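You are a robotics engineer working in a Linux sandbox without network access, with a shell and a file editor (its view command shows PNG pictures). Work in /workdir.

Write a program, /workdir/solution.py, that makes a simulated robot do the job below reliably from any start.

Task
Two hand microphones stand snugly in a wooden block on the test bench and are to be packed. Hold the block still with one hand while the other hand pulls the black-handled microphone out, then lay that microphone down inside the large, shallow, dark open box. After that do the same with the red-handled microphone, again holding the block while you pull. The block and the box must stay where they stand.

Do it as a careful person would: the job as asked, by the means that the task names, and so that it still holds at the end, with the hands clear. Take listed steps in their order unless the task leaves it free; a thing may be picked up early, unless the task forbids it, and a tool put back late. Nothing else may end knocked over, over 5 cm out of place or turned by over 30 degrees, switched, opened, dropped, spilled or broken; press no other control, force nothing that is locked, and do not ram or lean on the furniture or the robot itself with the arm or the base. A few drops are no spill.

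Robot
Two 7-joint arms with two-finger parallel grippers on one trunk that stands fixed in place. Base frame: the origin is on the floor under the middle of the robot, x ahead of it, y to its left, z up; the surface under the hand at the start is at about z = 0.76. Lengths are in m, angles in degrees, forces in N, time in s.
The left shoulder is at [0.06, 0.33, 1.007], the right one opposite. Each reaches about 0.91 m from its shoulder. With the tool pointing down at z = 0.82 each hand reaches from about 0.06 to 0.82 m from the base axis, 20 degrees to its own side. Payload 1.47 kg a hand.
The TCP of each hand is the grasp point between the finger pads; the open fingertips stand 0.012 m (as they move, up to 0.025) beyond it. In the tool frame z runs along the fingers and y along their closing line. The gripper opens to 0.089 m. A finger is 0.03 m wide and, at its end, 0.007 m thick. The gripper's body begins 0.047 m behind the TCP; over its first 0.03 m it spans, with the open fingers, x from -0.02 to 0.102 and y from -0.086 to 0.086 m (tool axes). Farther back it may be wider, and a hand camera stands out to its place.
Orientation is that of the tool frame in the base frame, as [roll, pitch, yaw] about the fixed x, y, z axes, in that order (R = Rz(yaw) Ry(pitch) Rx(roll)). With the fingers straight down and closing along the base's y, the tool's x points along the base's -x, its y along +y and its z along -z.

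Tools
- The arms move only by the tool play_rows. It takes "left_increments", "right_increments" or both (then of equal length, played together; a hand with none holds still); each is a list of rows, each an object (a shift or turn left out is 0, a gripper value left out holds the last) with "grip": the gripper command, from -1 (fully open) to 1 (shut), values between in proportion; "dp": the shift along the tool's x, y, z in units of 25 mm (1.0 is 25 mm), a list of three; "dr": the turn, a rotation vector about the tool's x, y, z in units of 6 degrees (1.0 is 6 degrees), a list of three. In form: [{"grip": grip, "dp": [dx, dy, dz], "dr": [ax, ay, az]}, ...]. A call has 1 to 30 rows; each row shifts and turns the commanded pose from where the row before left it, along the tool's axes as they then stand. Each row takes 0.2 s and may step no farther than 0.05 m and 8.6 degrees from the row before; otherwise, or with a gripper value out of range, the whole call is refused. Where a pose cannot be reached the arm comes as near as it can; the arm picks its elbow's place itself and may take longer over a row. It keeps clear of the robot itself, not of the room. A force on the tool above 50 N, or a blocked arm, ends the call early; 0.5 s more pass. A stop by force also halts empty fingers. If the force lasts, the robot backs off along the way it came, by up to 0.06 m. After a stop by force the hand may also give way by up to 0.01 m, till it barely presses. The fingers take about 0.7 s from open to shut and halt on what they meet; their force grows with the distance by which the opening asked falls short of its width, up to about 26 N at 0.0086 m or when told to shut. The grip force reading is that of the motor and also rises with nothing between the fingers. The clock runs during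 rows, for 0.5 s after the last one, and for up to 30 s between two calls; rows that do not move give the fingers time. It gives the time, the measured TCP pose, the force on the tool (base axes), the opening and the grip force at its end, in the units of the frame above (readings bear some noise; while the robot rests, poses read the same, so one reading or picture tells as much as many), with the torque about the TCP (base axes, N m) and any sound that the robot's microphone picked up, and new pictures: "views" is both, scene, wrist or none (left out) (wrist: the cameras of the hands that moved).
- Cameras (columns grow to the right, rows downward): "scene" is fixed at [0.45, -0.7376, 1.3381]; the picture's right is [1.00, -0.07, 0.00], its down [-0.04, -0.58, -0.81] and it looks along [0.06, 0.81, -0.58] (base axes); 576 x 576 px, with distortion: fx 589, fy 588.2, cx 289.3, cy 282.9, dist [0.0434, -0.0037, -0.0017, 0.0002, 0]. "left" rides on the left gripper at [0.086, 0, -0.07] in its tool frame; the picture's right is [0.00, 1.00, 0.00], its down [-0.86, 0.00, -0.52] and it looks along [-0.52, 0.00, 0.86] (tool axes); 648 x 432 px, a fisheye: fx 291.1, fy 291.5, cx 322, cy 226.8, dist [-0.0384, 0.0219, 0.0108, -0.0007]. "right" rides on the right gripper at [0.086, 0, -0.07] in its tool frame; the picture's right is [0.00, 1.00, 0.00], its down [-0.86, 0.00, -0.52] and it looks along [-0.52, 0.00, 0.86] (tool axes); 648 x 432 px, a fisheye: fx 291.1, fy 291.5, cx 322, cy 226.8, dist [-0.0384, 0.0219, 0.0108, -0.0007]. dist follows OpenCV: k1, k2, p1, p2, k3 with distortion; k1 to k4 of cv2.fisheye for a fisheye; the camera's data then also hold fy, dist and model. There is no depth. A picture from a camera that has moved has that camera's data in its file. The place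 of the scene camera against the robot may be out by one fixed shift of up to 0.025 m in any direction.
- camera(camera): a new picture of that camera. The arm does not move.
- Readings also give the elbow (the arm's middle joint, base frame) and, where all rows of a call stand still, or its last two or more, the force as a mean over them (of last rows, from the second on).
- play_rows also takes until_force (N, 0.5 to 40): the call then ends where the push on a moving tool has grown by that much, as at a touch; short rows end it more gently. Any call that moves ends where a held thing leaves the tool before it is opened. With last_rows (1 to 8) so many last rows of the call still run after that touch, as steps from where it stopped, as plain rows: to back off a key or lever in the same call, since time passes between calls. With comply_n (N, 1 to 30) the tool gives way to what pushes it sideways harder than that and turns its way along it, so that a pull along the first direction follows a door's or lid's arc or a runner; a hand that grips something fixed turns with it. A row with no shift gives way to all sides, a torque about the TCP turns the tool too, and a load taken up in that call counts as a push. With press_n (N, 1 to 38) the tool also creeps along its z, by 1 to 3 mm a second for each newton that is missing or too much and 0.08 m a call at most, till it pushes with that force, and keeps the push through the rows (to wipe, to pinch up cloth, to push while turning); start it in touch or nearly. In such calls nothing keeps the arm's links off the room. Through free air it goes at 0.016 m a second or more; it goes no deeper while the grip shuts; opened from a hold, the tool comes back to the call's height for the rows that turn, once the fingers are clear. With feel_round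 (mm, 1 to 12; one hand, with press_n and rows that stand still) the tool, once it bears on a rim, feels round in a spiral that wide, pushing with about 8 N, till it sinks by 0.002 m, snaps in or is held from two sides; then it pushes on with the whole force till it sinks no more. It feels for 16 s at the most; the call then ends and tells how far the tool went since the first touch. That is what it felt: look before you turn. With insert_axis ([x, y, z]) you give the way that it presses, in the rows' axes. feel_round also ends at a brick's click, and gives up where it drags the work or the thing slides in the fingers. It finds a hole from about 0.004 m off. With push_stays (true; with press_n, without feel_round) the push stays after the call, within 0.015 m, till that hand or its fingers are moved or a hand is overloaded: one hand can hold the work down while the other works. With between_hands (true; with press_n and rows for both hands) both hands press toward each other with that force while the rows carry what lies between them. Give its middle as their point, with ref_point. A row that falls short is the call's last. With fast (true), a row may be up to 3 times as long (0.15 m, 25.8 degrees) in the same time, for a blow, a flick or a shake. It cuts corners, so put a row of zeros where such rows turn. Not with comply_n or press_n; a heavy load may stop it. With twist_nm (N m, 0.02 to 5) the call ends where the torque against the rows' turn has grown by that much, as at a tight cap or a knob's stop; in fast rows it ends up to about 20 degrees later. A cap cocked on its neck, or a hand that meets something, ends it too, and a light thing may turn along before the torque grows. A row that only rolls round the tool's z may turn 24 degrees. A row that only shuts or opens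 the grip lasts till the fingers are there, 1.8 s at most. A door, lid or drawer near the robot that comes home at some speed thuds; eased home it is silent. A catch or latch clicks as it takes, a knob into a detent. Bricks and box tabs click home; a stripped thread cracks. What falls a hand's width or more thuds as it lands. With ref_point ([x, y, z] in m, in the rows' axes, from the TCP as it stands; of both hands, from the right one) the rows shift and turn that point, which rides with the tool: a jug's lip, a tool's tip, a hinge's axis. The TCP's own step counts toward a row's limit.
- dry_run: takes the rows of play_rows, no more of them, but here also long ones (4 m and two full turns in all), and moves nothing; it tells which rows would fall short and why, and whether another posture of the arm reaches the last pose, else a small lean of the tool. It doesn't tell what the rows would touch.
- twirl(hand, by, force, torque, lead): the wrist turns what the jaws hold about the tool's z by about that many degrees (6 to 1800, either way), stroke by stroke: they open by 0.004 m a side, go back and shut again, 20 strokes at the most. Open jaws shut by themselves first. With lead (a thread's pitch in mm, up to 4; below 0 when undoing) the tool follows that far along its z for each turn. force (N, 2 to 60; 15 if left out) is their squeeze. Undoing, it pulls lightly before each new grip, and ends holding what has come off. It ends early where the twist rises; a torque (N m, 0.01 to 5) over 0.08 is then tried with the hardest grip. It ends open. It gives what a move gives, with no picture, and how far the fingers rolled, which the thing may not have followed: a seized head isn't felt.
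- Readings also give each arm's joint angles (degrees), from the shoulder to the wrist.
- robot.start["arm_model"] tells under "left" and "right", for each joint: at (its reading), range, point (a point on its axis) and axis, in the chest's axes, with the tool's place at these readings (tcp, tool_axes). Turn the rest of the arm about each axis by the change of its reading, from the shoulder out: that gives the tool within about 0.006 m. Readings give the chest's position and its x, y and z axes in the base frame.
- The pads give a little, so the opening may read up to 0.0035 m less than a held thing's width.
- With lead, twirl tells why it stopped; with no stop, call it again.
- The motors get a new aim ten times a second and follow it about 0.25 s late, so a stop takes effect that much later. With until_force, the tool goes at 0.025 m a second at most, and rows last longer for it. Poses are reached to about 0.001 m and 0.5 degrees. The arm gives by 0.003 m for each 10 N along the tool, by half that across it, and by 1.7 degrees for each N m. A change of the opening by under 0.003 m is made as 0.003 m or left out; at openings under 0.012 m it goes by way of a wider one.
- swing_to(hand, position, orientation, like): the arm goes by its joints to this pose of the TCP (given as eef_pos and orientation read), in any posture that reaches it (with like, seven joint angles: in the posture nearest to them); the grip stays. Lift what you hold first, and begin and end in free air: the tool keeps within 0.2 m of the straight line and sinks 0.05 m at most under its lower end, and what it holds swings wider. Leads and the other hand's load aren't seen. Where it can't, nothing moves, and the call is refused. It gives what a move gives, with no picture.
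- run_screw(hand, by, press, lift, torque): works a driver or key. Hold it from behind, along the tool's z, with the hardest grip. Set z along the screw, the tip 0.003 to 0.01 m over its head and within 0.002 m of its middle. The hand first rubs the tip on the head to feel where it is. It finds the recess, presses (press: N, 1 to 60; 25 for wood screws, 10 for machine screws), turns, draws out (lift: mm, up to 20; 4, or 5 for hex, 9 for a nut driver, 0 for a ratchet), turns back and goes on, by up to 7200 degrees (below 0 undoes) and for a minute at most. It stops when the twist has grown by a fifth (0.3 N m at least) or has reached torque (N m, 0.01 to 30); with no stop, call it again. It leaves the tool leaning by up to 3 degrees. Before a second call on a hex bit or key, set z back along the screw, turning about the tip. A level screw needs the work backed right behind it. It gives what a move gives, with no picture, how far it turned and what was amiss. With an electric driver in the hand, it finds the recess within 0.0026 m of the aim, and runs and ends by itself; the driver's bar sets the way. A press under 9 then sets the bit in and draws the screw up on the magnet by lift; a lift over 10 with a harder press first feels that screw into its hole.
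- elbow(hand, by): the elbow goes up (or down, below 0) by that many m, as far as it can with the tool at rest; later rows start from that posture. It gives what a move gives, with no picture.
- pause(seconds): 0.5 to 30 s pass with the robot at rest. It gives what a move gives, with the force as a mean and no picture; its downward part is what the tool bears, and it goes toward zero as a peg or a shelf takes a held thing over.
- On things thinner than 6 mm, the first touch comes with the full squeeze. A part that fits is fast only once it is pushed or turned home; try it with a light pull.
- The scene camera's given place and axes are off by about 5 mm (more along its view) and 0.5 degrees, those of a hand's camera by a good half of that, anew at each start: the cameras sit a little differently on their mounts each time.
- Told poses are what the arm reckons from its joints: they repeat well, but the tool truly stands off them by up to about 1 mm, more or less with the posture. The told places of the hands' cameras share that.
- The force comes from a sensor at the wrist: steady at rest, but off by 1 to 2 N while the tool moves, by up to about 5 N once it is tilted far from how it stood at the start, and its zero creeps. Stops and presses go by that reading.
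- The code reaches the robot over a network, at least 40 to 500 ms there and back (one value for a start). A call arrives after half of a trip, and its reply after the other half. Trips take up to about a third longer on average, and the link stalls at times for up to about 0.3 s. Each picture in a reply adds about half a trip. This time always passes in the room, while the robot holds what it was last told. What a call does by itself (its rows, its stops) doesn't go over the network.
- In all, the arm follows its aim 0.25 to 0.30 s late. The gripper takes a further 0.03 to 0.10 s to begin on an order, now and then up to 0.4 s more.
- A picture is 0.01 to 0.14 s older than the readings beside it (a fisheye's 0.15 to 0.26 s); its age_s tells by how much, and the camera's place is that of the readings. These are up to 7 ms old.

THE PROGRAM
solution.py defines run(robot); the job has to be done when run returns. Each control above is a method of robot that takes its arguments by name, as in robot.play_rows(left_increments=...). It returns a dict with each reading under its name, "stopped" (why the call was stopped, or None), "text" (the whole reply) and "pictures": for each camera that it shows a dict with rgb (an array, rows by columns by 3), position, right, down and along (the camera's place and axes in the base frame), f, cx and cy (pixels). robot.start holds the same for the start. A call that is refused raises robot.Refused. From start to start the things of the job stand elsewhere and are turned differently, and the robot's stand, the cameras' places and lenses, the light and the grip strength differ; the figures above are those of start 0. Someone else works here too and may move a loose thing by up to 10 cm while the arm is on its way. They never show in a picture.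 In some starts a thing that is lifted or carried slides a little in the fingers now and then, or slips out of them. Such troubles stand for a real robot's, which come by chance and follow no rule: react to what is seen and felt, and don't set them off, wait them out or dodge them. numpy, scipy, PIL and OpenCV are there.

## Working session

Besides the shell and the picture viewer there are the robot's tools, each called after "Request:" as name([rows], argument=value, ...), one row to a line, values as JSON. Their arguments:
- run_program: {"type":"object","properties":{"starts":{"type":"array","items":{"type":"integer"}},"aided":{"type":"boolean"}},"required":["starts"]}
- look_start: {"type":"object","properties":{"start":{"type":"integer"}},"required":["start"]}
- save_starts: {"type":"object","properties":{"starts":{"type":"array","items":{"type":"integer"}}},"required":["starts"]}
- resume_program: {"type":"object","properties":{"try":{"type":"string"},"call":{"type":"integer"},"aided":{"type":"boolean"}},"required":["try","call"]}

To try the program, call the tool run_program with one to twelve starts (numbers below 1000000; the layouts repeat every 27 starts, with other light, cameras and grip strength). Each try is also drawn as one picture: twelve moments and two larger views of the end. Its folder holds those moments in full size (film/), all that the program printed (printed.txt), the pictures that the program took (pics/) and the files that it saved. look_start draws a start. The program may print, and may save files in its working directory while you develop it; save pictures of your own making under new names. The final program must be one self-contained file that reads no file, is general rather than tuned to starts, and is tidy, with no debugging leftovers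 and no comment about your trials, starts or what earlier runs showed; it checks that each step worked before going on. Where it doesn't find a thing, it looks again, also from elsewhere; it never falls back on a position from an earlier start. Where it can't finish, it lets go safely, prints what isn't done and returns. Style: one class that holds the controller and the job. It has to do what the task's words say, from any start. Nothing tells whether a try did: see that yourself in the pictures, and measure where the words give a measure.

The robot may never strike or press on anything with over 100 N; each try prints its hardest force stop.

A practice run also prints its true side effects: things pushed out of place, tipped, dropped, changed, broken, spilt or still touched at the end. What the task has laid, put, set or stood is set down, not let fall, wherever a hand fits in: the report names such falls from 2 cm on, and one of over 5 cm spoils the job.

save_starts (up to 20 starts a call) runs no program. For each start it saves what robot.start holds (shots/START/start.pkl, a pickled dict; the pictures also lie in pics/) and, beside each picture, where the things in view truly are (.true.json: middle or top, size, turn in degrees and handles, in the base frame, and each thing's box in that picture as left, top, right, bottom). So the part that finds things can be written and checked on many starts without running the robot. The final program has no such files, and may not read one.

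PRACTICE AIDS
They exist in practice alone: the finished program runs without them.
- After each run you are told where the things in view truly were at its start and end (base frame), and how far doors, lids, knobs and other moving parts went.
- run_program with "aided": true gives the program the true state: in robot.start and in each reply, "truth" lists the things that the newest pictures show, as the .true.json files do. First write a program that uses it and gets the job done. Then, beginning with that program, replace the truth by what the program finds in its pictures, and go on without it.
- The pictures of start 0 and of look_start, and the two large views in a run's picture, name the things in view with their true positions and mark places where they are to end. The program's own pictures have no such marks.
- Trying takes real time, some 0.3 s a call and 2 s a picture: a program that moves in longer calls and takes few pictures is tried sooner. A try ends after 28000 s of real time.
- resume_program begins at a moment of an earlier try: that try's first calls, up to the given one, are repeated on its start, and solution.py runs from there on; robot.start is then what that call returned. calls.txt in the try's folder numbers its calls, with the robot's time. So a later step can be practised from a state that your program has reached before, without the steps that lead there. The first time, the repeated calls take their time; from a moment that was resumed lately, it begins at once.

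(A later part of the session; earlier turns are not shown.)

Request:
run_program(starts=[270,272,274,276,278,280,283,286,289,292,294,295])

```text
start 270: the program ran to its end; ended at 135 s after 70 calls; force stops 0; side effects: none; picture: runs/019_start270/film.png
truly, at the start (base frame, m): microphone block middle [0.785, 0.106, 0.79], turned -75.0 degrees; black hand microphone middle [0.777, 0.135, 0.857], turned -75.0 degrees; flat gift box top [0.466, -0.19, 0.763], turned -138.0 degrees; red hand microphone middle [0.793, 0.077, 0.857], turned -75.0 degrees; flat gift box middle [0.466, -0.19, 0.778], turned -138.0 degrees; blue AA cell middle [0.652, -0.239, 0.767], turned -100.0 degrees; clear adapter pack middle [0.594, -0.346, 0.768], turned -144.0 degrees
truly, at the end (base frame, m): microphone block middle [0.786, 0.106, 0.79], turned -76.0 degrees; black hand microphone middle [0.481, -0.227, 0.783], turned -49.0 degrees; flat gift box top [0.466, -0.19, 0.763], turned -138.0 degrees; red hand microphone middle [0.433, -0.168, 0.783], turned -50.0 degrees; flat gift box middle [0.466, -0.19, 0.778], turned -138.0 degrees; blue AA cell middle [0.652, -0.239, 0.767], turned -100.0 degrees; record button middle [0.965, 0.065, 0.805], slid to -0.0 (shut 0.0, open 0.002); recorder power switch middle [0.982, 0.088, 0.806], turned to -12.0 degrees (shut -12.0, open 12.0); stop button middle [0.95, 0.045, 0.805], slid to -0.0 (shut 0.0, open 0.002); erase button middle [0.934, 0.024, 0.805], slid to -0.0 (shut 0.0, open 0.002); clear adapter pack middle [0.594, -0.346, 0.768], turned -144.0 degrees; copy button middle [0.851, -0.032, 0.799], slid to -0.0 (shut 0.0, open 0.002); backup drive power switch middle [0.887, -0.026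, 0.8], turned to -12.0 degrees (shut -12.0, open 12.0); green AA cell middle [0.711, -0.194, 0.767], turned -121.0 degrees; sponge middle [0.513, -0.428, 0.776]; orange AA cell middle [0.679, -0.304, 0.767], turned -140.0 degrees
truly, parts that move: recorder power switch turns from -12 (shut) to 12 (open) degrees: -12 at the start, -12 to -12 on the way, -12 at the end; record button slides from 0 (shut) to 2 (open) mm: -0 at the start, -0 to -0 on the way, -0 at the end; stop button slides from 0 (shut) to 2 (open) mm: -0 at the start, -0 to -0 on the way, -0 at the end; erase button slides from 0 (shut) to 2 (open) mm: -0 at the start, -0 to -0 on the way, -0 at the end; copy button slides from 0 (shut) to 2 (open) mm: -0 at the start, -0 to -0 on the way, -0 at the end; backup drive power switch turns from -12 (shut) to 12 (open) degrees: -12 at the start, -12 to -12 on the way, -12 at the end; level meter power button slides from 0 (shut) to 2 (open) mm: -0 at the start, -0 to -0 on the way, -0 at the end; cell test button slides from 0 (shut) to 2 (open) mm: -0 at the start, -0 to -0 on the way, -0 at the end
Both microphones lie in the box.

start 272: the program ran to its end; ended at 111 s after 70 calls; force stops 0; side effects: none; picture: runs/019_start272/film.png
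truly, at the start (base frame, m): microphone block middle [0.82, 0.071, 0.79], turned -75.0 degrees; black hand microphone middle [0.812, 0.1, 0.857], turned -75.0 degrees; flat gift box top [0.567, -0.102, 0.763], turned 42.0 degrees; red hand microphone middle [0.828, 0.042, 0.857], turned -75.0 degrees; flat gift box middle [0.567, -0.102, 0.778], turned 42.0 degrees
truly, at the end (base frame, m): microphone block middle [0.822, 0.07, 0.79], turned -76.0 degrees; black hand microphone middle [0.592, -0.136, 0.783], turned -49.0 degrees; flat gift box top [0.567, -0.102, 0.763], turned 42.0 degrees; red hand microphone middle [0.537, -0.076, 0.783], turned -48.0 degrees; flat gift box middle [0.567, -0.102, 0.778], turned 42.0 degrees; record button middle [1.001, 0.03, 0.805], slid to -0.0 (shut 0.0, open 0.002); recorder power switch middle [1.018, 0.052, 0.806], turned to -12.0 degrees (shut -12.0, open 12.0); stop button middle [0.985, 0.009, 0.805], slid to -0.0 (shut 0.0, open 0.002); erase button middle [0.969, -0.011, 0.805], slid to -0.0 (shut 0.0, open 0.002); copy button middle [0.886, -0.067, 0.799], slid to -0.0 (shut 0.0, open 0.002); blue AA cell middle [0.687, -0.274, 0.767], turned -100.0 degrees; backup drive power switch middle [0.922, -0.061, 0.8], turned to -12.0 degrees (shut -12.0, open 12.0); green AA cell middle [0.746, -0.23, 0.767], turned -121.0 degrees; card backup drive middle [0.898, -0.085, 0.778], turned -146.0 degrees; field recorder middle [1.02, -0.002, 0.781], turned -127.0 degrees; red memory card middle [0.908, -0.1, 0.795], turned -146.0 degrees
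truly, parts that move: recorder power switch turns from -12 (shut) to 12 (open) degrees: -12 at the start, -12 to -12 on the way, -12 at the end; record button slides from 0 (shut) to 2 (open) mm: -0 at the start, -0 to -0 on the way, -0 at the end; stop button slides from 0 (shut) to 2 (open) mm: -0 at the start, -0 to -0 on the way, -0 at the end; erase button slides from 0 (shut) to 2 (open) mm: -0 at the start, -0 to -0 on the way, -0 at the end; copy button slides from 0 (shut) to 2 (open) mm: -0 at the start, -0 to -0 on the way, -0 at the end; backup drive power switch turns from -12 (shut) to 12 (open) degrees: -12 at the start, -12 to -12 on the way, -12 at the end; cell tester cradle spring contact slides from 0 (shut) to 5 (open) mm: -0 at the start, -0 to -0 on the way, -0 at the end; cell test button slides from 0 (shut) to 2 (open) mm: -0 at the start, -0 to -0 on the way, -0 at the end
Both microphones lie in the box.

start 274: the program ran to its end; ended at 115 s after 70 calls; force stops 0; side effects: none; picture: runs/019_start274/film.png
truly, at the start (base frame, m): microphone block middle [0.82, 0.071, 0.79], turned -75.0 degrees; black hand microphone middle [0.812, 0.1, 0.857], turned -75.0 degrees; flat gift box top [0.552, -0.114, 0.763], turned -129.0 degrees; red hand microphone middle [0.828, 0.042, 0.857], turned -75.0 degrees; flat gift box middle [0.552, -0.114, 0.778], turned -129.0 degrees; blue AA cell middle [0.687, -0.274, 0.767], turned -100.0 degrees; clear adapter pack middle [0.629, -0.382, 0.768], turned -144.0 degrees; green AA cell middle [0.746, -0.23, 0.767], turned -121.0 degrees; sponge middle [0.548, -0.463, 0.776]; orange AA cell middle [0.714, -0.339, 0.767], turned -140.0 degrees; white AA cell middle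 [0.75, -0.29, 0.767], turned -157.0 degrees
truly, at the end (base frame, m): microphone block middle [0.822, 0.07, 0.79], turned -75.0 degrees; black hand microphone middle [0.582, -0.141, 0.783], turned -38.0 degrees; flat gift box top [0.552, -0.114, 0.763], turned -129.0 degrees; red hand microphone middle [0.52, -0.088, 0.783], turned -40.0 degrees; flat gift box middle [0.552, -0.114, 0.778], turned -129.0 degrees; record button middle [1.001, 0.03, 0.805], slid to -0.0 (shut 0.0, open 0.002); recorder power switch middle [1.018, 0.052, 0.806], turned to -12.0 degrees (shut -12.0, open 12.0); stop button middle [0.985, 0.009, 0.805], slid to -0.0 (shut 0.0, open 0.002); erase button middle [0.969, -0.011, 0.805], slid to -0.0 (shut 0.0, open 0.002); blue AA cell middle [0.687, -0.274, 0.767], turned -100.0 degrees; copy button middle [0.886, -0.067, 0.799], slid to -0.0 (shut 0.0, open 0.002); backup drive power switch middle [0.922, -0.061, 0.8], turned to -12.0 degrees (shut -12.0, open 12.0); green AA cell middle [0.746, -0.23, 0.767], turned -121.0 degrees; card backup drive middle [0.898, -0.085, 0.778], turned -146.0 degrees; field recorder middle [1.02, -0.002, 0.781], turned -127.0 degrees; red memory card middle [0.908, -0.1, 0.795], turned -146.0 degrees
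truly, parts that move: recorder power switch turns from -12 (shut) to 12 (open) degrees: -12 at the start, -12 to -12 on the way, -12 at the end; record button slides from 0 (shut) to 2 (open) mm: -0 at the start, -0 to -0 on the way, -0 at the end; stop button slides from 0 (shut) to 2 (open) mm: -0 at the start, -0 to -0 on the way, -0 at the end; erase button slides from 0 (shut) to 2 (open) mm: -0 at the start, -0 to -0 on the way, -0 at the end; copy button slides from 0 (shut) to 2 (open) mm: -0 at the start, -0 to -0 on the way, -0 at the end; backup drive power switch turns from -12 (shut) to 12 (open) degrees: -12 at the start, -12 to -12 on the way, -12 at the end; cell tester cradle spring contact slides from 0 (shut) to 5 (open) mm: -0 at the start, -0 to -0 on the way, -0 at the end; cell test button slides from 0 (shut) to 2 (open) mm: -0 at the start, -0 to -0 on the way, -0 at the end
Both microphones lie in the box.

start 276: the program ran to its end; ended at 137 s after 70 calls; force stops 0; side effects: none; picture: runs/019_start276/film.png
truly, at the start (base frame, m): microphone block middle [0.785, 0.035, 0.79], turned -75.0 degrees; black hand microphone middle [0.777, 0.064, 0.857], turned -75.0 degrees; flat gift box top [0.441, -0.279, 0.763], turned 50.0 degrees; red hand microphone middle [0.793, 0.006, 0.857], turned -75.0 degrees; flat gift box middle [0.441, -0.279, 0.778], turned 50.0 degrees
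truly, at the end (base frame, m): microphone block middle [0.785, 0.034, 0.79], turned -75.0 degrees; black hand microphone middle [0.476, -0.299, 0.783], turned -39.0 degrees; flat gift box top [0.441, -0.279, 0.763], turned 50.0 degrees; red hand microphone middle [0.416, -0.248, 0.783], turned -39.0 degrees; flat gift box middle [0.441, -0.279, 0.778], turned 50.0 degrees; record button middle [0.965, -0.005, 0.805], slid to -0.0 (shut 0.0, open 0.002); blue AA cell middle [0.652, -0.31, 0.767], turned -100.0 degrees; recorder power switch middle [0.982, 0.017, 0.806], turned to -12.0 degrees (shut -12.0, open 12.0); stop button middle [0.95, -0.026, 0.805], slid to -0.0 (shut 0.0, open 0.002); erase button middle [0.934, -0.047, 0.805], slid to -0.0 (shut 0.0, open 0.002); clear adapter pack middle [0.594, -0.417, 0.768], turned -144.0 degrees; copy button middle [0.851, -0.103, 0.799], slid to -0.0 (shut 0.0, open 0.002); backup drive power switch middle [0.887, -0.097, 0.8], turned to -12.0 degrees (shut -12.0, open 12.0); sponge middle [0.513, -0.499, 0.776]; green AA cell middle [0.711, -0.265, 0.767], turned -121.0 degrees; orange AA cell middle [0.679, -0.375, 0.767], turned -140.0 degrees
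truly, parts that move: recorder power switch turns from -12 (shut) to 12 (open) degrees: -12 at the start, -12 to -12 on the way, -12 at the end; record button slides from 0 (shut) to 2 (open) mm: -0 at the start, -0 to -0 on the way, -0 at the end; stop button slides from 0 (shut) to 2 (open) mm: -0 at the start, -0 to -0 on the way, -0 at the end; erase button slides from 0 (shut) to 2 (open) mm: -0 at the start, -0 to -0 on the way, -0 at the end; copy button slides from 0 (shut) to 2 (open) mm: -0 at the start, -0 to -0 on the way, -0 at the end; backup drive power switch turns from -12 (shut) to 12 (open) degrees: -12 at the start, -12 to -12 on the way, -12 at the end; level meter power button slides from 0 (shut) to 2 (open) mm: -0 at the start, -0 to -0 on the way, -0 at the end; cell test button slides from 0 (shut) to 2 (open) mm: -0 at the start, -0 to -0 on the way, -0 at the end
Both microphones lie in the box.

start 278: the program ran to its end; ended at 147 s after 70 calls; force stops 0; side effects: none; picture: runs/019_start278/film.png
truly, at the start (base frame, m): microphone block middle [0.82, 0.071, 0.79], turned -75.0 degrees; black hand microphone middle [0.812, 0.1, 0.857], turned -75.0 degrees; flat gift box top [0.573, -0.112, 0.763], turned -151.0 degrees; red hand microphone middle [0.828, 0.042, 0.857], turned -75.0 degrees; flat gift box middle [0.573, -0.112, 0.778], turned -151.0 degrees
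truly, at the end (base frame, m): microphone block middle [0.821, 0.07, 0.79], turned -76.0 degrees; black hand microphone middle [0.598, -0.144, 0.783], turned -63.0 degrees; flat gift box top [0.573, -0.112, 0.763], turned -151.0 degrees; red hand microphone middle [0.557, -0.073, 0.783], turned -62.0 degrees; flat gift box middle [0.573, -0.112, 0.778], turned -151.0 degrees; record button middle [1.001, 0.03, 0.805], slid to -0.0 (shut 0.0, open 0.002); recorder power switch middle [1.018, 0.052, 0.806], turned to -12.0 degrees (shut -12.0, open 12.0); stop button middle [0.985, 0.009, 0.805], slid to -0.0 (shut 0.0, open 0.002); erase button middle [0.969, -0.011, 0.805], slid to -0.0 (shut 0.0, open 0.002); blue AA cell middle [0.687, -0.274, 0.767], turned -100.0 degrees; copy button middle [0.886, -0.067, 0.799], slid to -0.0 (shut 0.0, open 0.002); green AA cell middle [0.746, -0.23, 0.767], turned -121.0 degrees; backup drive power switch middle [0.922, -0.061, 0.8], turned to -12.0 degrees (shut -12.0, open 12.0); card backup drive middle [0.898, -0.085, 0.778], turned -146.0 degrees; field recorder middle [1.02, -0.002, 0.781], turned -127.0 degrees; red memory card middle [0.908, -0.1, 0.795], turned -146.0 degrees
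truly, parts that move: recorder power switch turns from -12 (shut) to 12 (open) degrees: -12 at the start, -12 to -12 on the way, -12 at the end; record button slides from 0 (shut) to 2 (open) mm: -0 at the start, -0 to -0 on the way, -0 at the end; stop button slides from 0 (shut) to 2 (open) mm: -0 at the start, -0 to -0 on the way, -0 at the end; erase button slides from 0 (shut) to 2 (open) mm: -0 at the start, -0 to -0 on the way, -0 at the end; copy button slides from 0 (shut) to 2 (open) mm: -0 at the start, -0 to -0 on the way, -0 at the end; backup drive power switch turns from -12 (shut) to 12 (open) degrees: -12 at the start, -12 to -12 on the way, -12 at the end; level meter power button slides from 0 (shut) to 2 (open) mm: -0 at the start, -0 to -0 on the way, -0 at the end; cell tester cradle spring contact slides from 0 (shut) to 5 (open) mm: -0 at the start, -0 to -0 on the way, -0 at the end
Both microphones lie in the box.

start 280: the program ran to its end; ended at 125 s after 71 calls; force stops 0; side effects: none; picture: runs/019_start280/film.png
truly, at the start (base frame, m): microphone block middle [0.785, 0.035, 0.79], turned -75.0 degrees; black hand microphone middle [0.777, 0.064, 0.857], turned -75.0 degrees; flat gift box top [0.521, -0.159, 0.763], turned 49.0 degrees; red hand microphone middle [0.793, 0.006, 0.857], turned -75.0 degrees; flat gift box middle [0.521, -0.159, 0.778], turned 49.0 degrees; blue AA cell middle [0.652, -0.31, 0.767], turned -100.0 degrees; green AA cell middle [0.711, -0.265, 0.767], turned -121.0 degrees; clear adapter pack middle [0.594, -0.417, 0.768], turned -144.0 degrees; white AA cell middle [0.714, -0.325, 0.767], turned -157.0 degrees; orange AA cell middle [0.679, -0.375, 0.767], turned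 -140.0 degrees; cell test button middle [0.782, -0.236, 0.785], slid to -0.0 (shut 0.0, open 0.002); cell tester cradle spring contact middle [0.798, -0.203, 0.79], slid to -0.0 (shut 0.0, open 0.005); sponge middle [0.513, -0.499, 0.776]
truly, at the end (base frame, m): microphone block middle [0.786, 0.035, 0.79], turned -76.0 degrees; black hand microphone middle [0.552, -0.181, 0.783], turned 140.0 degrees; flat gift box top [0.521, -0.159, 0.763], turned 49.0 degrees; red hand microphone middle [0.488, -0.128, 0.783], turned -41.0 degrees; flat gift box middle [0.521, -0.159, 0.778], turned 49.0 degrees; record button middle [0.965, -0.005, 0.805], slid to -0.0 (shut 0.0, open 0.002); recorder power switch middle [0.982, 0.017, 0.806], turned to -12.0 degrees (shut -12.0, open 12.0); stop button middle [0.95, -0.026, 0.805], slid to -0.0 (shut 0.0, open 0.002); erase button middle [0.934, -0.047, 0.805], slid to -0.0 (shut 0.0, open 0.002); blue AA cell middle [0.652, -0.31, 0.767], turned -100.0 degrees; copy button middle [0.851, -0.103, 0.799], slid to -0.0 (shut 0.0, open 0.002); green AA cell middle [0.711, -0.265, 0.767], turned -121.0 degrees; backup drive power switch middle [0.887, -0.097, 0.8], turned to -12.0 degrees (shut -12.0, open 12.0); cell tester cradle spring contact middle [0.798, -0.203, 0.79], slid to -0.0 (shut 0.0, open 0.005); cell test button middle [0.782, -0.236, 0.785], slid to -0.0 (shut 0.0, open 0.002); card backup drive middle [0.863, -0.12, 0.778], turned -146.0 degrees
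truly, parts that move: cell test button slides from 0 (shut) to 2 (open) mm: -0 at the start, -0 to -0 on the way, -0 at the end; cell tester cradle spring contact slides from 0 (shut) to 5 (open) mm: -0 at the start, -0 to -0 on the way, -0 at the end; recorder power switch turns from -12 (shut) to 12 (open) degrees: -12 at the start, -12 to -12 on the way, -12 at the end; record button slides from 0 (shut) to 2 (open) mm: -0 at the start, -0 to -0 on the way, -0 at the end; stop button slides from 0 (shut) to 2 (open) mm: -0 at the start, -0 to -0 on the way, -0 at the end; erase button slides from 0 (shut) to 2 (open) mm: -0 at the start, -0 to -0 on the way, -0 at the end; copy button slides from 0 (shut) to 2 (open) mm: -0 at the start, -0 to -0 on the way, -0 at the end; backup drive power switch turns from -12 (shut) to 12 (open) degrees: -12 at the start, -12 to -12 on the way, -12 at the end
Both microphones lie in the box.

start 283: the program ran to its end; ended at 120 s after 74 calls; force stops 0; side effects: none; picture: runs/019_start283/film.png
truly, at the start (base frame, m): microphone block middle [0.82, 0.141, 0.79], turned -75.0 degrees; black hand microphone middle [0.812, 0.17, 0.857], turned -75.0 degrees; flat gift box top [0.586, -0.045, 0.763], turned 51.0 degrees; red hand microphone middle [0.828, 0.112, 0.857], turned -75.0 degrees; flat gift box middle [0.586, -0.045, 0.778], turned 51.0 degrees; blue AA cell middle [0.687, -0.204, 0.767], turned -100.0 degrees; clear adapter pack middle [0.629, -0.311, 0.768], turned -144.0 degrees; sponge middle [0.548, -0.392, 0.776]; green AA cell middle [0.746, -0.159, 0.767], turned -121.0 degrees; orange AA cell middle [0.714, -0.269, 0.767], turned -140.0 degrees; white AA cell middle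 [0.75, -0.219, 0.767], turned -157.0 degrees; cell test button middle [0.818, -0.13, 0.785], slid to -0.0 (shut 0.0, open 0.002); cell tester cradle spring contact middle [0.833, -0.097, 0.79], slid to -0.0 (shut 0.0, open 0.005)
truly, at the end (base frame, m): microphone block middle [0.822, 0.141, 0.79], turned -76.0 degrees; black hand microphone middle [0.617, -0.07, 0.783], turned 141.0 degrees; flat gift box top [0.586, -0.045, 0.763], turned 51.0 degrees; red hand microphone middle [0.553, -0.018, 0.783], turned 140.0 degrees; flat gift box middle [0.586, -0.045, 0.778], turned 51.0 degrees; blue AA cell middle [0.687, -0.204, 0.767], turned -100.0 degrees; record button middle [1.001, 0.101, 0.805], slid to -0.0 (shut 0.0, open 0.002); recorder power switch middle [1.018, 0.123, 0.806], turned to -12.0 degrees (shut -12.0, open 12.0); stop button middle [0.985, 0.08, 0.805], slid to -0.0 (shut 0.0, open 0.002); green AA cell middle [0.746, -0.159, 0.767], turned -121.0 degrees; erase button middle [0.969, 0.059, 0.805], slid to -0.0 (shut 0.0, open 0.002); copy button middle [0.886, 0.003, 0.799], slid to -0.0 (shut 0.0, open 0.002); backup drive power switch middle [0.922, 0.009, 0.8], turned to -12.0 degrees (shut -12.0, open 12.0); cell test button middle [0.818, -0.13, 0.785], slid to -0.0 (shut 0.0, open 0.002); cell tester cradle spring contact middle [0.833, -0.097, 0.79], slid to -0.0 (shut 0.0, open 0.005); white AA cell middle [0.75, -0.219, 0.767], turned -157.0 degrees
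truly, parts that move: cell test button slides from 0 (shut) to 2 (open) mm: -0 at the start, -0 to -0 on the way, -0 at the end; cell tester cradle spring contact slides from 0 (shut) to 5 (open) mm: -0 at the start, -0 to -0 on the way, -0 at the end; recorder power switch turns from -12 (shut) to 12 (open) degrees: -12 at the start, -12 to -12 on the way, -12 at the end; record button slides from 0 (shut) to 2 (open) mm: -0 at the start, -0 to -0 on the way, -0 at the end; stop button slides from 0 (shut) to 2 (open) mm: -0 at the start, -0 to -0 on the way, -0 at the end; erase button slides from 0 (shut) to 2 (open) mm: -0 at the start, -0 to -0 on the way, -0 at the end; copy button slides from 0 (shut) to 2 (open) mm: -0 at the start, -0 to -0 on the way, -0 at the end; backup drive power switch turns from -12 (shut) to 12 (open) degrees: -12 at the start, -12 to -12 on the way, -12 at the end
Both microphones lie in the box.

start 286: the program ran to its end; ended at 115 s after 70 calls; force stops 0; side effects: none; picture: runs/019_start286/film.png
truly, at the start (base frame, m): microphone block middle [0.82, 0.071, 0.79], turned -75.0 degrees; black hand microphone middle [0.812, 0.1, 0.857], turned -75.0 degrees; flat gift box top [0.499, -0.16, 0.763], turned -129.0 degrees; red hand microphone middle [0.828, 0.042, 0.857], turned -75.0 degrees; flat gift box middle [0.499, -0.16, 0.778], turned -129.0 degrees; blue AA cell middle [0.687, -0.274, 0.767], turned -100.0 degrees; clear adapter pack middle [0.629, -0.382, 0.768], turned -144.0 degrees; sponge middle [0.548, -0.463, 0.776]; green AA cell middle [0.746, -0.23, 0.767], turned -121.0 degrees; orange AA cell middle [0.714, -0.339, 0.767], turned -140.0 degrees; white AA cell middle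 [0.75, -0.29, 0.767], turned -157.0 degrees
truly, at the end (base frame, m): microphone block middle [0.82, 0.07, 0.79], turned -75.0 degrees; black hand microphone middle [0.527, -0.19, 0.783], turned -38.0 degrees; flat gift box top [0.499, -0.16, 0.763], turned -129.0 degrees; red hand microphone middle [0.463, -0.138, 0.783], turned -39.0 degrees; flat gift box middle [0.499, -0.16, 0.778], turned -129.0 degrees; record button middle [1.001, 0.03, 0.805], slid to -0.0 (shut 0.0, open 0.002); recorder power switch middle [1.018, 0.052, 0.806], turned to -12.0 degrees (shut -12.0, open 12.0); stop button middle [0.985, 0.009, 0.805], slid to -0.0 (shut 0.0, open 0.002); erase button middle [0.969, -0.011, 0.805], slid to -0.0 (shut 0.0, open 0.002); copy button middle [0.886, -0.067, 0.799], slid to -0.0 (shut 0.0, open 0.002); blue AA cell middle [0.687, -0.274, 0.767], turned -100.0 degrees; backup drive power switch middle [0.922, -0.061, 0.8], turned to -12.0 degrees (shut -12.0, open 12.0); card backup drive middle [0.898, -0.085, 0.778], turned -146.0 degrees; green AA cell middle [0.746, -0.23, 0.767], turned -121.0 degrees; field recorder middle [1.02, -0.002, 0.781], turned -127.0 degrees; red memory card middle [0.908, -0.1, 0.795], turned -146.0 degrees
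truly, parts that move: recorder power switch turns from -12 (shut) to 12 (open) degrees: -12 at the start, -12 to -12 on the way, -12 at the end; record button slides from 0 (shut) to 2 (open) mm: -0 at the start, -0 to -0 on the way, -0 at the end; stop button slides from 0 (shut) to 2 (open) mm: -0 at the start, -0 to -0 on the way, -0 at the end; erase button slides from 0 (shut) to 2 (open) mm: -0 at the start, -0 to -0 on the way, -0 at the end; copy button slides from 0 (shut) to 2 (open) mm: -0 at the start, -0 to -0 on the way, -0 at the end; backup drive power switch turns from -12 (shut) to 12 (open) degrees: -12 at the start, -12 to -12 on the way, -12 at the end; cell tester cradle spring contact slides from 0 (shut) to 5 (open) mm: -0 at the start, -0 to -0 on the way, -0 at the end; cell test button slides from 0 (shut) to 2 (open) mm: -0 at the start, -0 to -0 on the way, -0 at the end
Both microphones lie in the box.

start 289: the program ran to its end; ended at 122 s after 72 calls; force stops 0; side effects: none; picture: runs/019_start289/film.png
truly, at the start (base frame, m): microphone block middle [0.785, 0.106, 0.79], turned -75.0 degrees; black hand microphone middle [0.777, 0.135, 0.857], turned -75.0 degrees; flat gift box top [0.565, -0.003, 0.763], turned -132.0 degrees; red hand microphone middle [0.793, 0.077, 0.857], turned -75.0 degrees; flat gift box middle [0.565, -0.003, 0.778], turned -132.0 degrees; blue AA cell middle [0.652, -0.239, 0.767], turned -100.0 degrees; clear adapter pack middle [0.594, -0.346, 0.768], turned -144.0 degrees; sponge middle [0.513, -0.428, 0.776]; green AA cell middle [0.711, -0.194, 0.767], turned -121.0 degrees; orange AA cell middle [0.679, -0.304, 0.767], turned -140.0 degrees; white AA cell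 middle [0.714, -0.254, 0.767], turned -157.0 degrees; cell test button middle [0.782, -0.165, 0.785], slid to -0.0 (shut 0.0, open 0.002)
truly, at the end (base frame, m): microphone block middle [0.783, 0.104, 0.79], turned -74.0 degrees; black hand microphone middle [0.594, -0.029, 0.783], turned 138.0 degrees; flat gift box top [0.565, -0.003, 0.763], turned -132.0 degrees; red hand microphone middle [0.533, 0.022, 0.783], turned 137.0 degrees; flat gift box middle [0.565, -0.003, 0.778], turned -132.0 degrees; record button middle [0.965, 0.065, 0.805], slid to -0.0 (shut 0.0, open 0.002); recorder power switch middle [0.982, 0.088, 0.806], turned to -12.0 degrees (shut -12.0, open 12.0); stop button middle [0.95, 0.045, 0.805], slid to -0.0 (shut 0.0, open 0.002); erase button middle [0.934, 0.024, 0.805], slid to -0.0 (shut 0.0, open 0.002); copy button middle [0.851, -0.032, 0.799], slid to -0.0 (shut 0.0, open 0.002); backup drive power switch middle [0.887, -0.026, 0.8], turned to -12.0 degrees (shut -12.0, open 12.0); green AA cell middle [0.711, -0.194, 0.767], turned -121.0 degrees; blue AA cell middle [0.652, -0.239, 0.767], turned -100.0 degrees; cell tester cradle spring contact middle [0.798, -0.132, 0.79], slid to -0.0 (shut 0.0, open 0.005); card backup drive middle [0.863, -0.049, 0.778], turned -146.0 degrees; field recorder middle [0.984, 0.034, 0.781], turned -127.0 degrees
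truly, parts that move: cell test button slides from 0 (shut) to 2 (open) mm: -0 at the start, -0 to -0 on the way, -0 at the end; recorder power switch turns from -12 (shut) to 12 (open) degrees: -12 at the start, -12 to -12 on the way, -12 at the end; record button slides from 0 (shut) to 2 (open) mm: -0 at the start, -0 to -0 on the way, -0 at the end; stop button slides from 0 (shut) to 2 (open) mm: -0 at the start, -0 to -0 on the way, -0 at the end; erase button slides from 0 (shut) to 2 (open) mm: -0 at the start, -0 to -0 on the way, -0 at the end; copy button slides from 0 (shut) to 2 (open) mm: -0 at the start, -0 to -0 on the way, -0 at the end; backup drive power switch turns from -12 (shut) to 12 (open) degrees: -12 at the start, -12 to -12 on the way, -12 at the end; level meter power button slides from 0 (shut) to 2 (open) mm: -0 at the start, -0 to -0 on the way, -0 at the end
Both microphones lie in the box.

start 292: the program ran to its end; ended at 130 s after 70 calls; force stops 0; side effects: none; picture: runs/019_start292/film.png
truly, at the start (base frame, m): microphone block middle [0.785, 0.177, 0.79], turned -75.0 degrees; black hand microphone middle [0.777, 0.206, 0.857], turned -75.0 degrees; flat gift box top [0.342, -0.153, 0.763], turned 44.0 degrees; red hand microphone middle [0.793, 0.148, 0.857], turned -75.0 degrees; flat gift box middle [0.342, -0.153, 0.778], turned 44.0 degrees; clear adapter pack middle [0.594, -0.276, 0.768], turned -144.0 degrees; sponge middle [0.513, -0.357, 0.776]; blue AA cell middle [0.652, -0.168, 0.767], turned -100.0 degrees; orange AA cell middle [0.679, -0.233, 0.767], turned -140.0 degrees; green AA cell middle [0.711, -0.124, 0.767], turned -121.0 degrees; white AA cell middle [0.714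, -0.184, 0.767], turned -157.0 degrees; cell test button middle [0.782, -0.095, 0.785], slid to -0.0 (shut 0.0, open 0.002)
truly, at the end (base frame, m): microphone block middle [0.787, 0.176, 0.79], turned -76.0 degrees; black hand microphone middle [0.372, -0.178, 0.783], turned -46.0 degrees; flat gift box top [0.342, -0.153, 0.763], turned 44.0 degrees; red hand microphone middle [0.305, -0.131, 0.783], turned -46.0 degrees; flat gift box middle [0.342, -0.153, 0.778], turned 44.0 degrees; record button middle [0.965, 0.136, 0.805], slid to -0.0 (shut 0.0, open 0.002); recorder power switch middle [0.982, 0.158, 0.806], turned to -12.0 degrees (shut -12.0, open 12.0); stop button middle [0.95, 0.115, 0.805], slid to -0.0 (shut 0.0, open 0.002); erase button middle [0.934, 0.095, 0.805], slid to -0.0 (shut 0.0, open 0.002); copy button middle [0.851, 0.039, 0.799], slid to -0.0 (shut 0.0, open 0.002); backup drive power switch middle [0.887, 0.045, 0.8], turned to -12.0 degrees (shut -12.0, open 12.0); card backup drive middle [0.863, 0.021, 0.778], turned -146.0 degrees; field recorder middle [0.984, 0.104, 0.781], turned -127.0 degrees; red memory card middle [0.873, 0.006, 0.795], turned -146.0 degrees; sponge middle [0.513, -0.357, 0.776]; clear adapter pack middle [0.594, -0.276, 0.768], turned -144.0 degrees
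truly, parts that move: cell test button slides from 0 (shut) to 2 (open) mm: -0 at the start, -0 to -0 on the way, -0 at the end; recorder power switch turns from -12 (shut) to 12 (open) degrees: -12 at the start, -12 to -12 on the way, -12 at the end; record button slides from 0 (shut) to 2 (open) mm: -0 at the start, -0 to -0 on the way, -0 at the end; stop button slides from 0 (shut) to 2 (open) mm: -0 at the start, -0 to -0 on the way, -0 at the end; erase button slides from 0 (shut) to 2 (open) mm: -0 at the start, -0 to -0 on the way, -0 at the end; copy button slides from 0 (shut) to 2 (open) mm: -0 at the start, -0 to -0 on the way, -0 at the end; backup drive power switch turns from -12 (shut) to 12 (open) degrees: -12 at the start, -12 to -12 on the way, -12 at the end; level meter power button slides from 0 (shut) to 2 (open) mm: -0 at the start, -0 to -0 on the way, -0 at the end
Both microphones lie in the box.

start 294: the program ran to its end; ended at 148 s after 76 calls; force stops 0; side effects: none; picture: runs/019_start294/film.png
truly, at the start (base frame, m): microphone block middle [0.856, 0.106, 0.79], turned -75.0 degrees; black hand microphone middle [0.848, 0.135, 0.857], turned -75.0 degrees; flat gift box top [0.538, -0.16, 0.763], turned -145.0 degrees; red hand microphone middle [0.863, 0.077, 0.857], turned -75.0 degrees; flat gift box middle [0.538, -0.16, 0.778], turned -145.0 degrees; sponge middle [0.583, -0.428, 0.776]; clear adapter pack middle [0.665, -0.346, 0.768], turned -144.0 degrees; blue AA cell middle [0.723, -0.239, 0.767], turned -100.0 degrees; orange AA cell middle [0.75, -0.304, 0.767], turned -140.0 degrees; green AA cell middle [0.781, -0.194, 0.767], turned -121.0 degrees; white AA cell middle [0.785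, -0.254, 0.767], turned -157.0 degrees
truly, at the end (base frame, m): microphone block middle [0.856, 0.107, 0.79], turned -75.0 degrees; black hand microphone middle [0.561, -0.194, 0.784], turned 131.0 degrees; flat gift box top [0.538, -0.16, 0.763], turned -145.0 degrees; red hand microphone middle [0.512, -0.126, 0.784], turned -47.0 degrees; flat gift box middle [0.538, -0.16, 0.778], turned -145.0 degrees; sponge middle [0.583, -0.428, 0.776]; blue AA cell middle [0.723, -0.239, 0.767], turned -100.0 degrees; green AA cell middle [0.781, -0.194, 0.767], turned -121.0 degrees; clear adapter pack middle [0.665, -0.346, 0.768], turned -144.0 degrees; orange AA cell middle [0.75, -0.304, 0.767], turned -140.0 degrees; white AA cell middle [0.785, -0.254, 0.767], turned -157.0 degrees; cell test button middle [0.853, -0.165, 0.785], slid to -0.0 (shut 0.0, open 0.002); spare XLR plug middle [0.73, -0.602, 0.773], turned 39.0 degrees; cell tester cradle spring contact middle [0.868, -0.132, 0.79], slid to -0.0 (shut 0.0, open 0.005)
truly, parts that move: copy button slides from 0 (shut) to 2 (open) mm: -0 at the start, -0 to -0 on the way, -0 at the end; erase button slides from 0 (shut) to 2 (open) mm: -0 at the start, -0 to -0 on the way, -0 at the end; stop button slides from 0 (shut) to 2 (open) mm: -0 at the start, -0 to -0 on the way, -0 at the end; record button slides from 0 (shut) to 2 (open) mm: -0 at the start, -0 to -0 on the way, -0 at the end; backup drive power switch turns from -12 (shut) to 12 (open) degrees: -12 at the start, -12 to -12 on the way, -12 at the end; recorder power switch turns from -12 (shut) to 12 (open) degrees: -12 at the start, -12 to -12 on the way, -12 at the end; cell tester cradle spring contact slides from 0 (shut) to 5 (open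) mm: -0 at the start, -0 to -0 on the way, -0 at the end; cell test button slides from 0 (shut) to 2 (open) mm: -0 at the start, -0 to -0 on the way, -0 at the end
Both microphones lie in the box.

start 295: the program ran to its end; ended at 152 s after 78 calls; force stops 0; side effects: none; picture: runs/019_start295/film.png
truly, at the start (base frame, m): microphone block middle [0.856, 0.106, 0.79], turned -75.0 degrees; black hand microphone middle [0.848, 0.135, 0.857], turned -75.0 degrees; flat gift box top [0.421, -0.254, 0.763], turned -41.0 degrees; red hand microphone middle [0.863, 0.077, 0.857], turned -75.0 degrees; flat gift box middle [0.421, -0.254, 0.778], turned -41.0 degrees; sponge middle [0.583, -0.428, 0.776]; clear adapter pack middle [0.665, -0.346, 0.768], turned -144.0 degrees; blue AA cell middle [0.723, -0.239, 0.767], turned -100.0 degrees; orange AA cell middle [0.75, -0.304, 0.767], turned -140.0 degrees
truly, at the end (base frame, m): microphone block middle [0.856, 0.107, 0.79], turned -75.0 degrees; black hand microphone middle [0.448, -0.224, 0.784], turned 55.0 degrees; flat gift box top [0.421, -0.254, 0.763], turned -41.0 degrees; red hand microphone middle [0.393, -0.286, 0.784], turned 55.0 degrees; flat gift box middle [0.421, -0.254, 0.778], turned -41.0 degrees; sponge middle [0.583, -0.428, 0.776]; clear adapter pack middle [0.665, -0.346, 0.768], turned -144.0 degrees; blue AA cell middle [0.723, -0.239, 0.767], turned -100.0 degrees; spare XLR plug middle [0.73, -0.602, 0.773], turned 39.0 degrees; orange AA cell middle [0.75, -0.304, 0.767], turned -140.0 degrees
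truly, parts that move: copy button slides from 0 (shut) to 2 (open) mm: -0 at the start, -0 to -0 on the way, -0 at the end; erase button slides from 0 (shut) to 2 (open) mm: -0 at the start, -0 to -0 on the way, -0 at the end; stop button slides from 0 (shut) to 2 (open) mm: -0 at the start, -0 to -0 on the way, -0 at the end; record button slides from 0 (shut) to 2 (open) mm: -0 at the start, -0 to -0 on the way, -0 at the end; backup drive power switch turns from -12 (shut) to 12 (open) degrees: -12 at the start, -12 to -12 on the way, -12 at the end; recorder power switch turns from -12 (shut) to 12 (open) degrees: -12 at the start, -12 to -12 on the way, -12 at the end; cell test button slides from 0 (shut) to 2 (open) mm: -0 at the start, -0 to -0 on the way, -0 at the end; cell tester cradle spring contact slides from 0 (shut) to 5 (open) mm: -0 at the start, -0 to -0 on the way, -0 at the end
Both microphones lie in the box.
```

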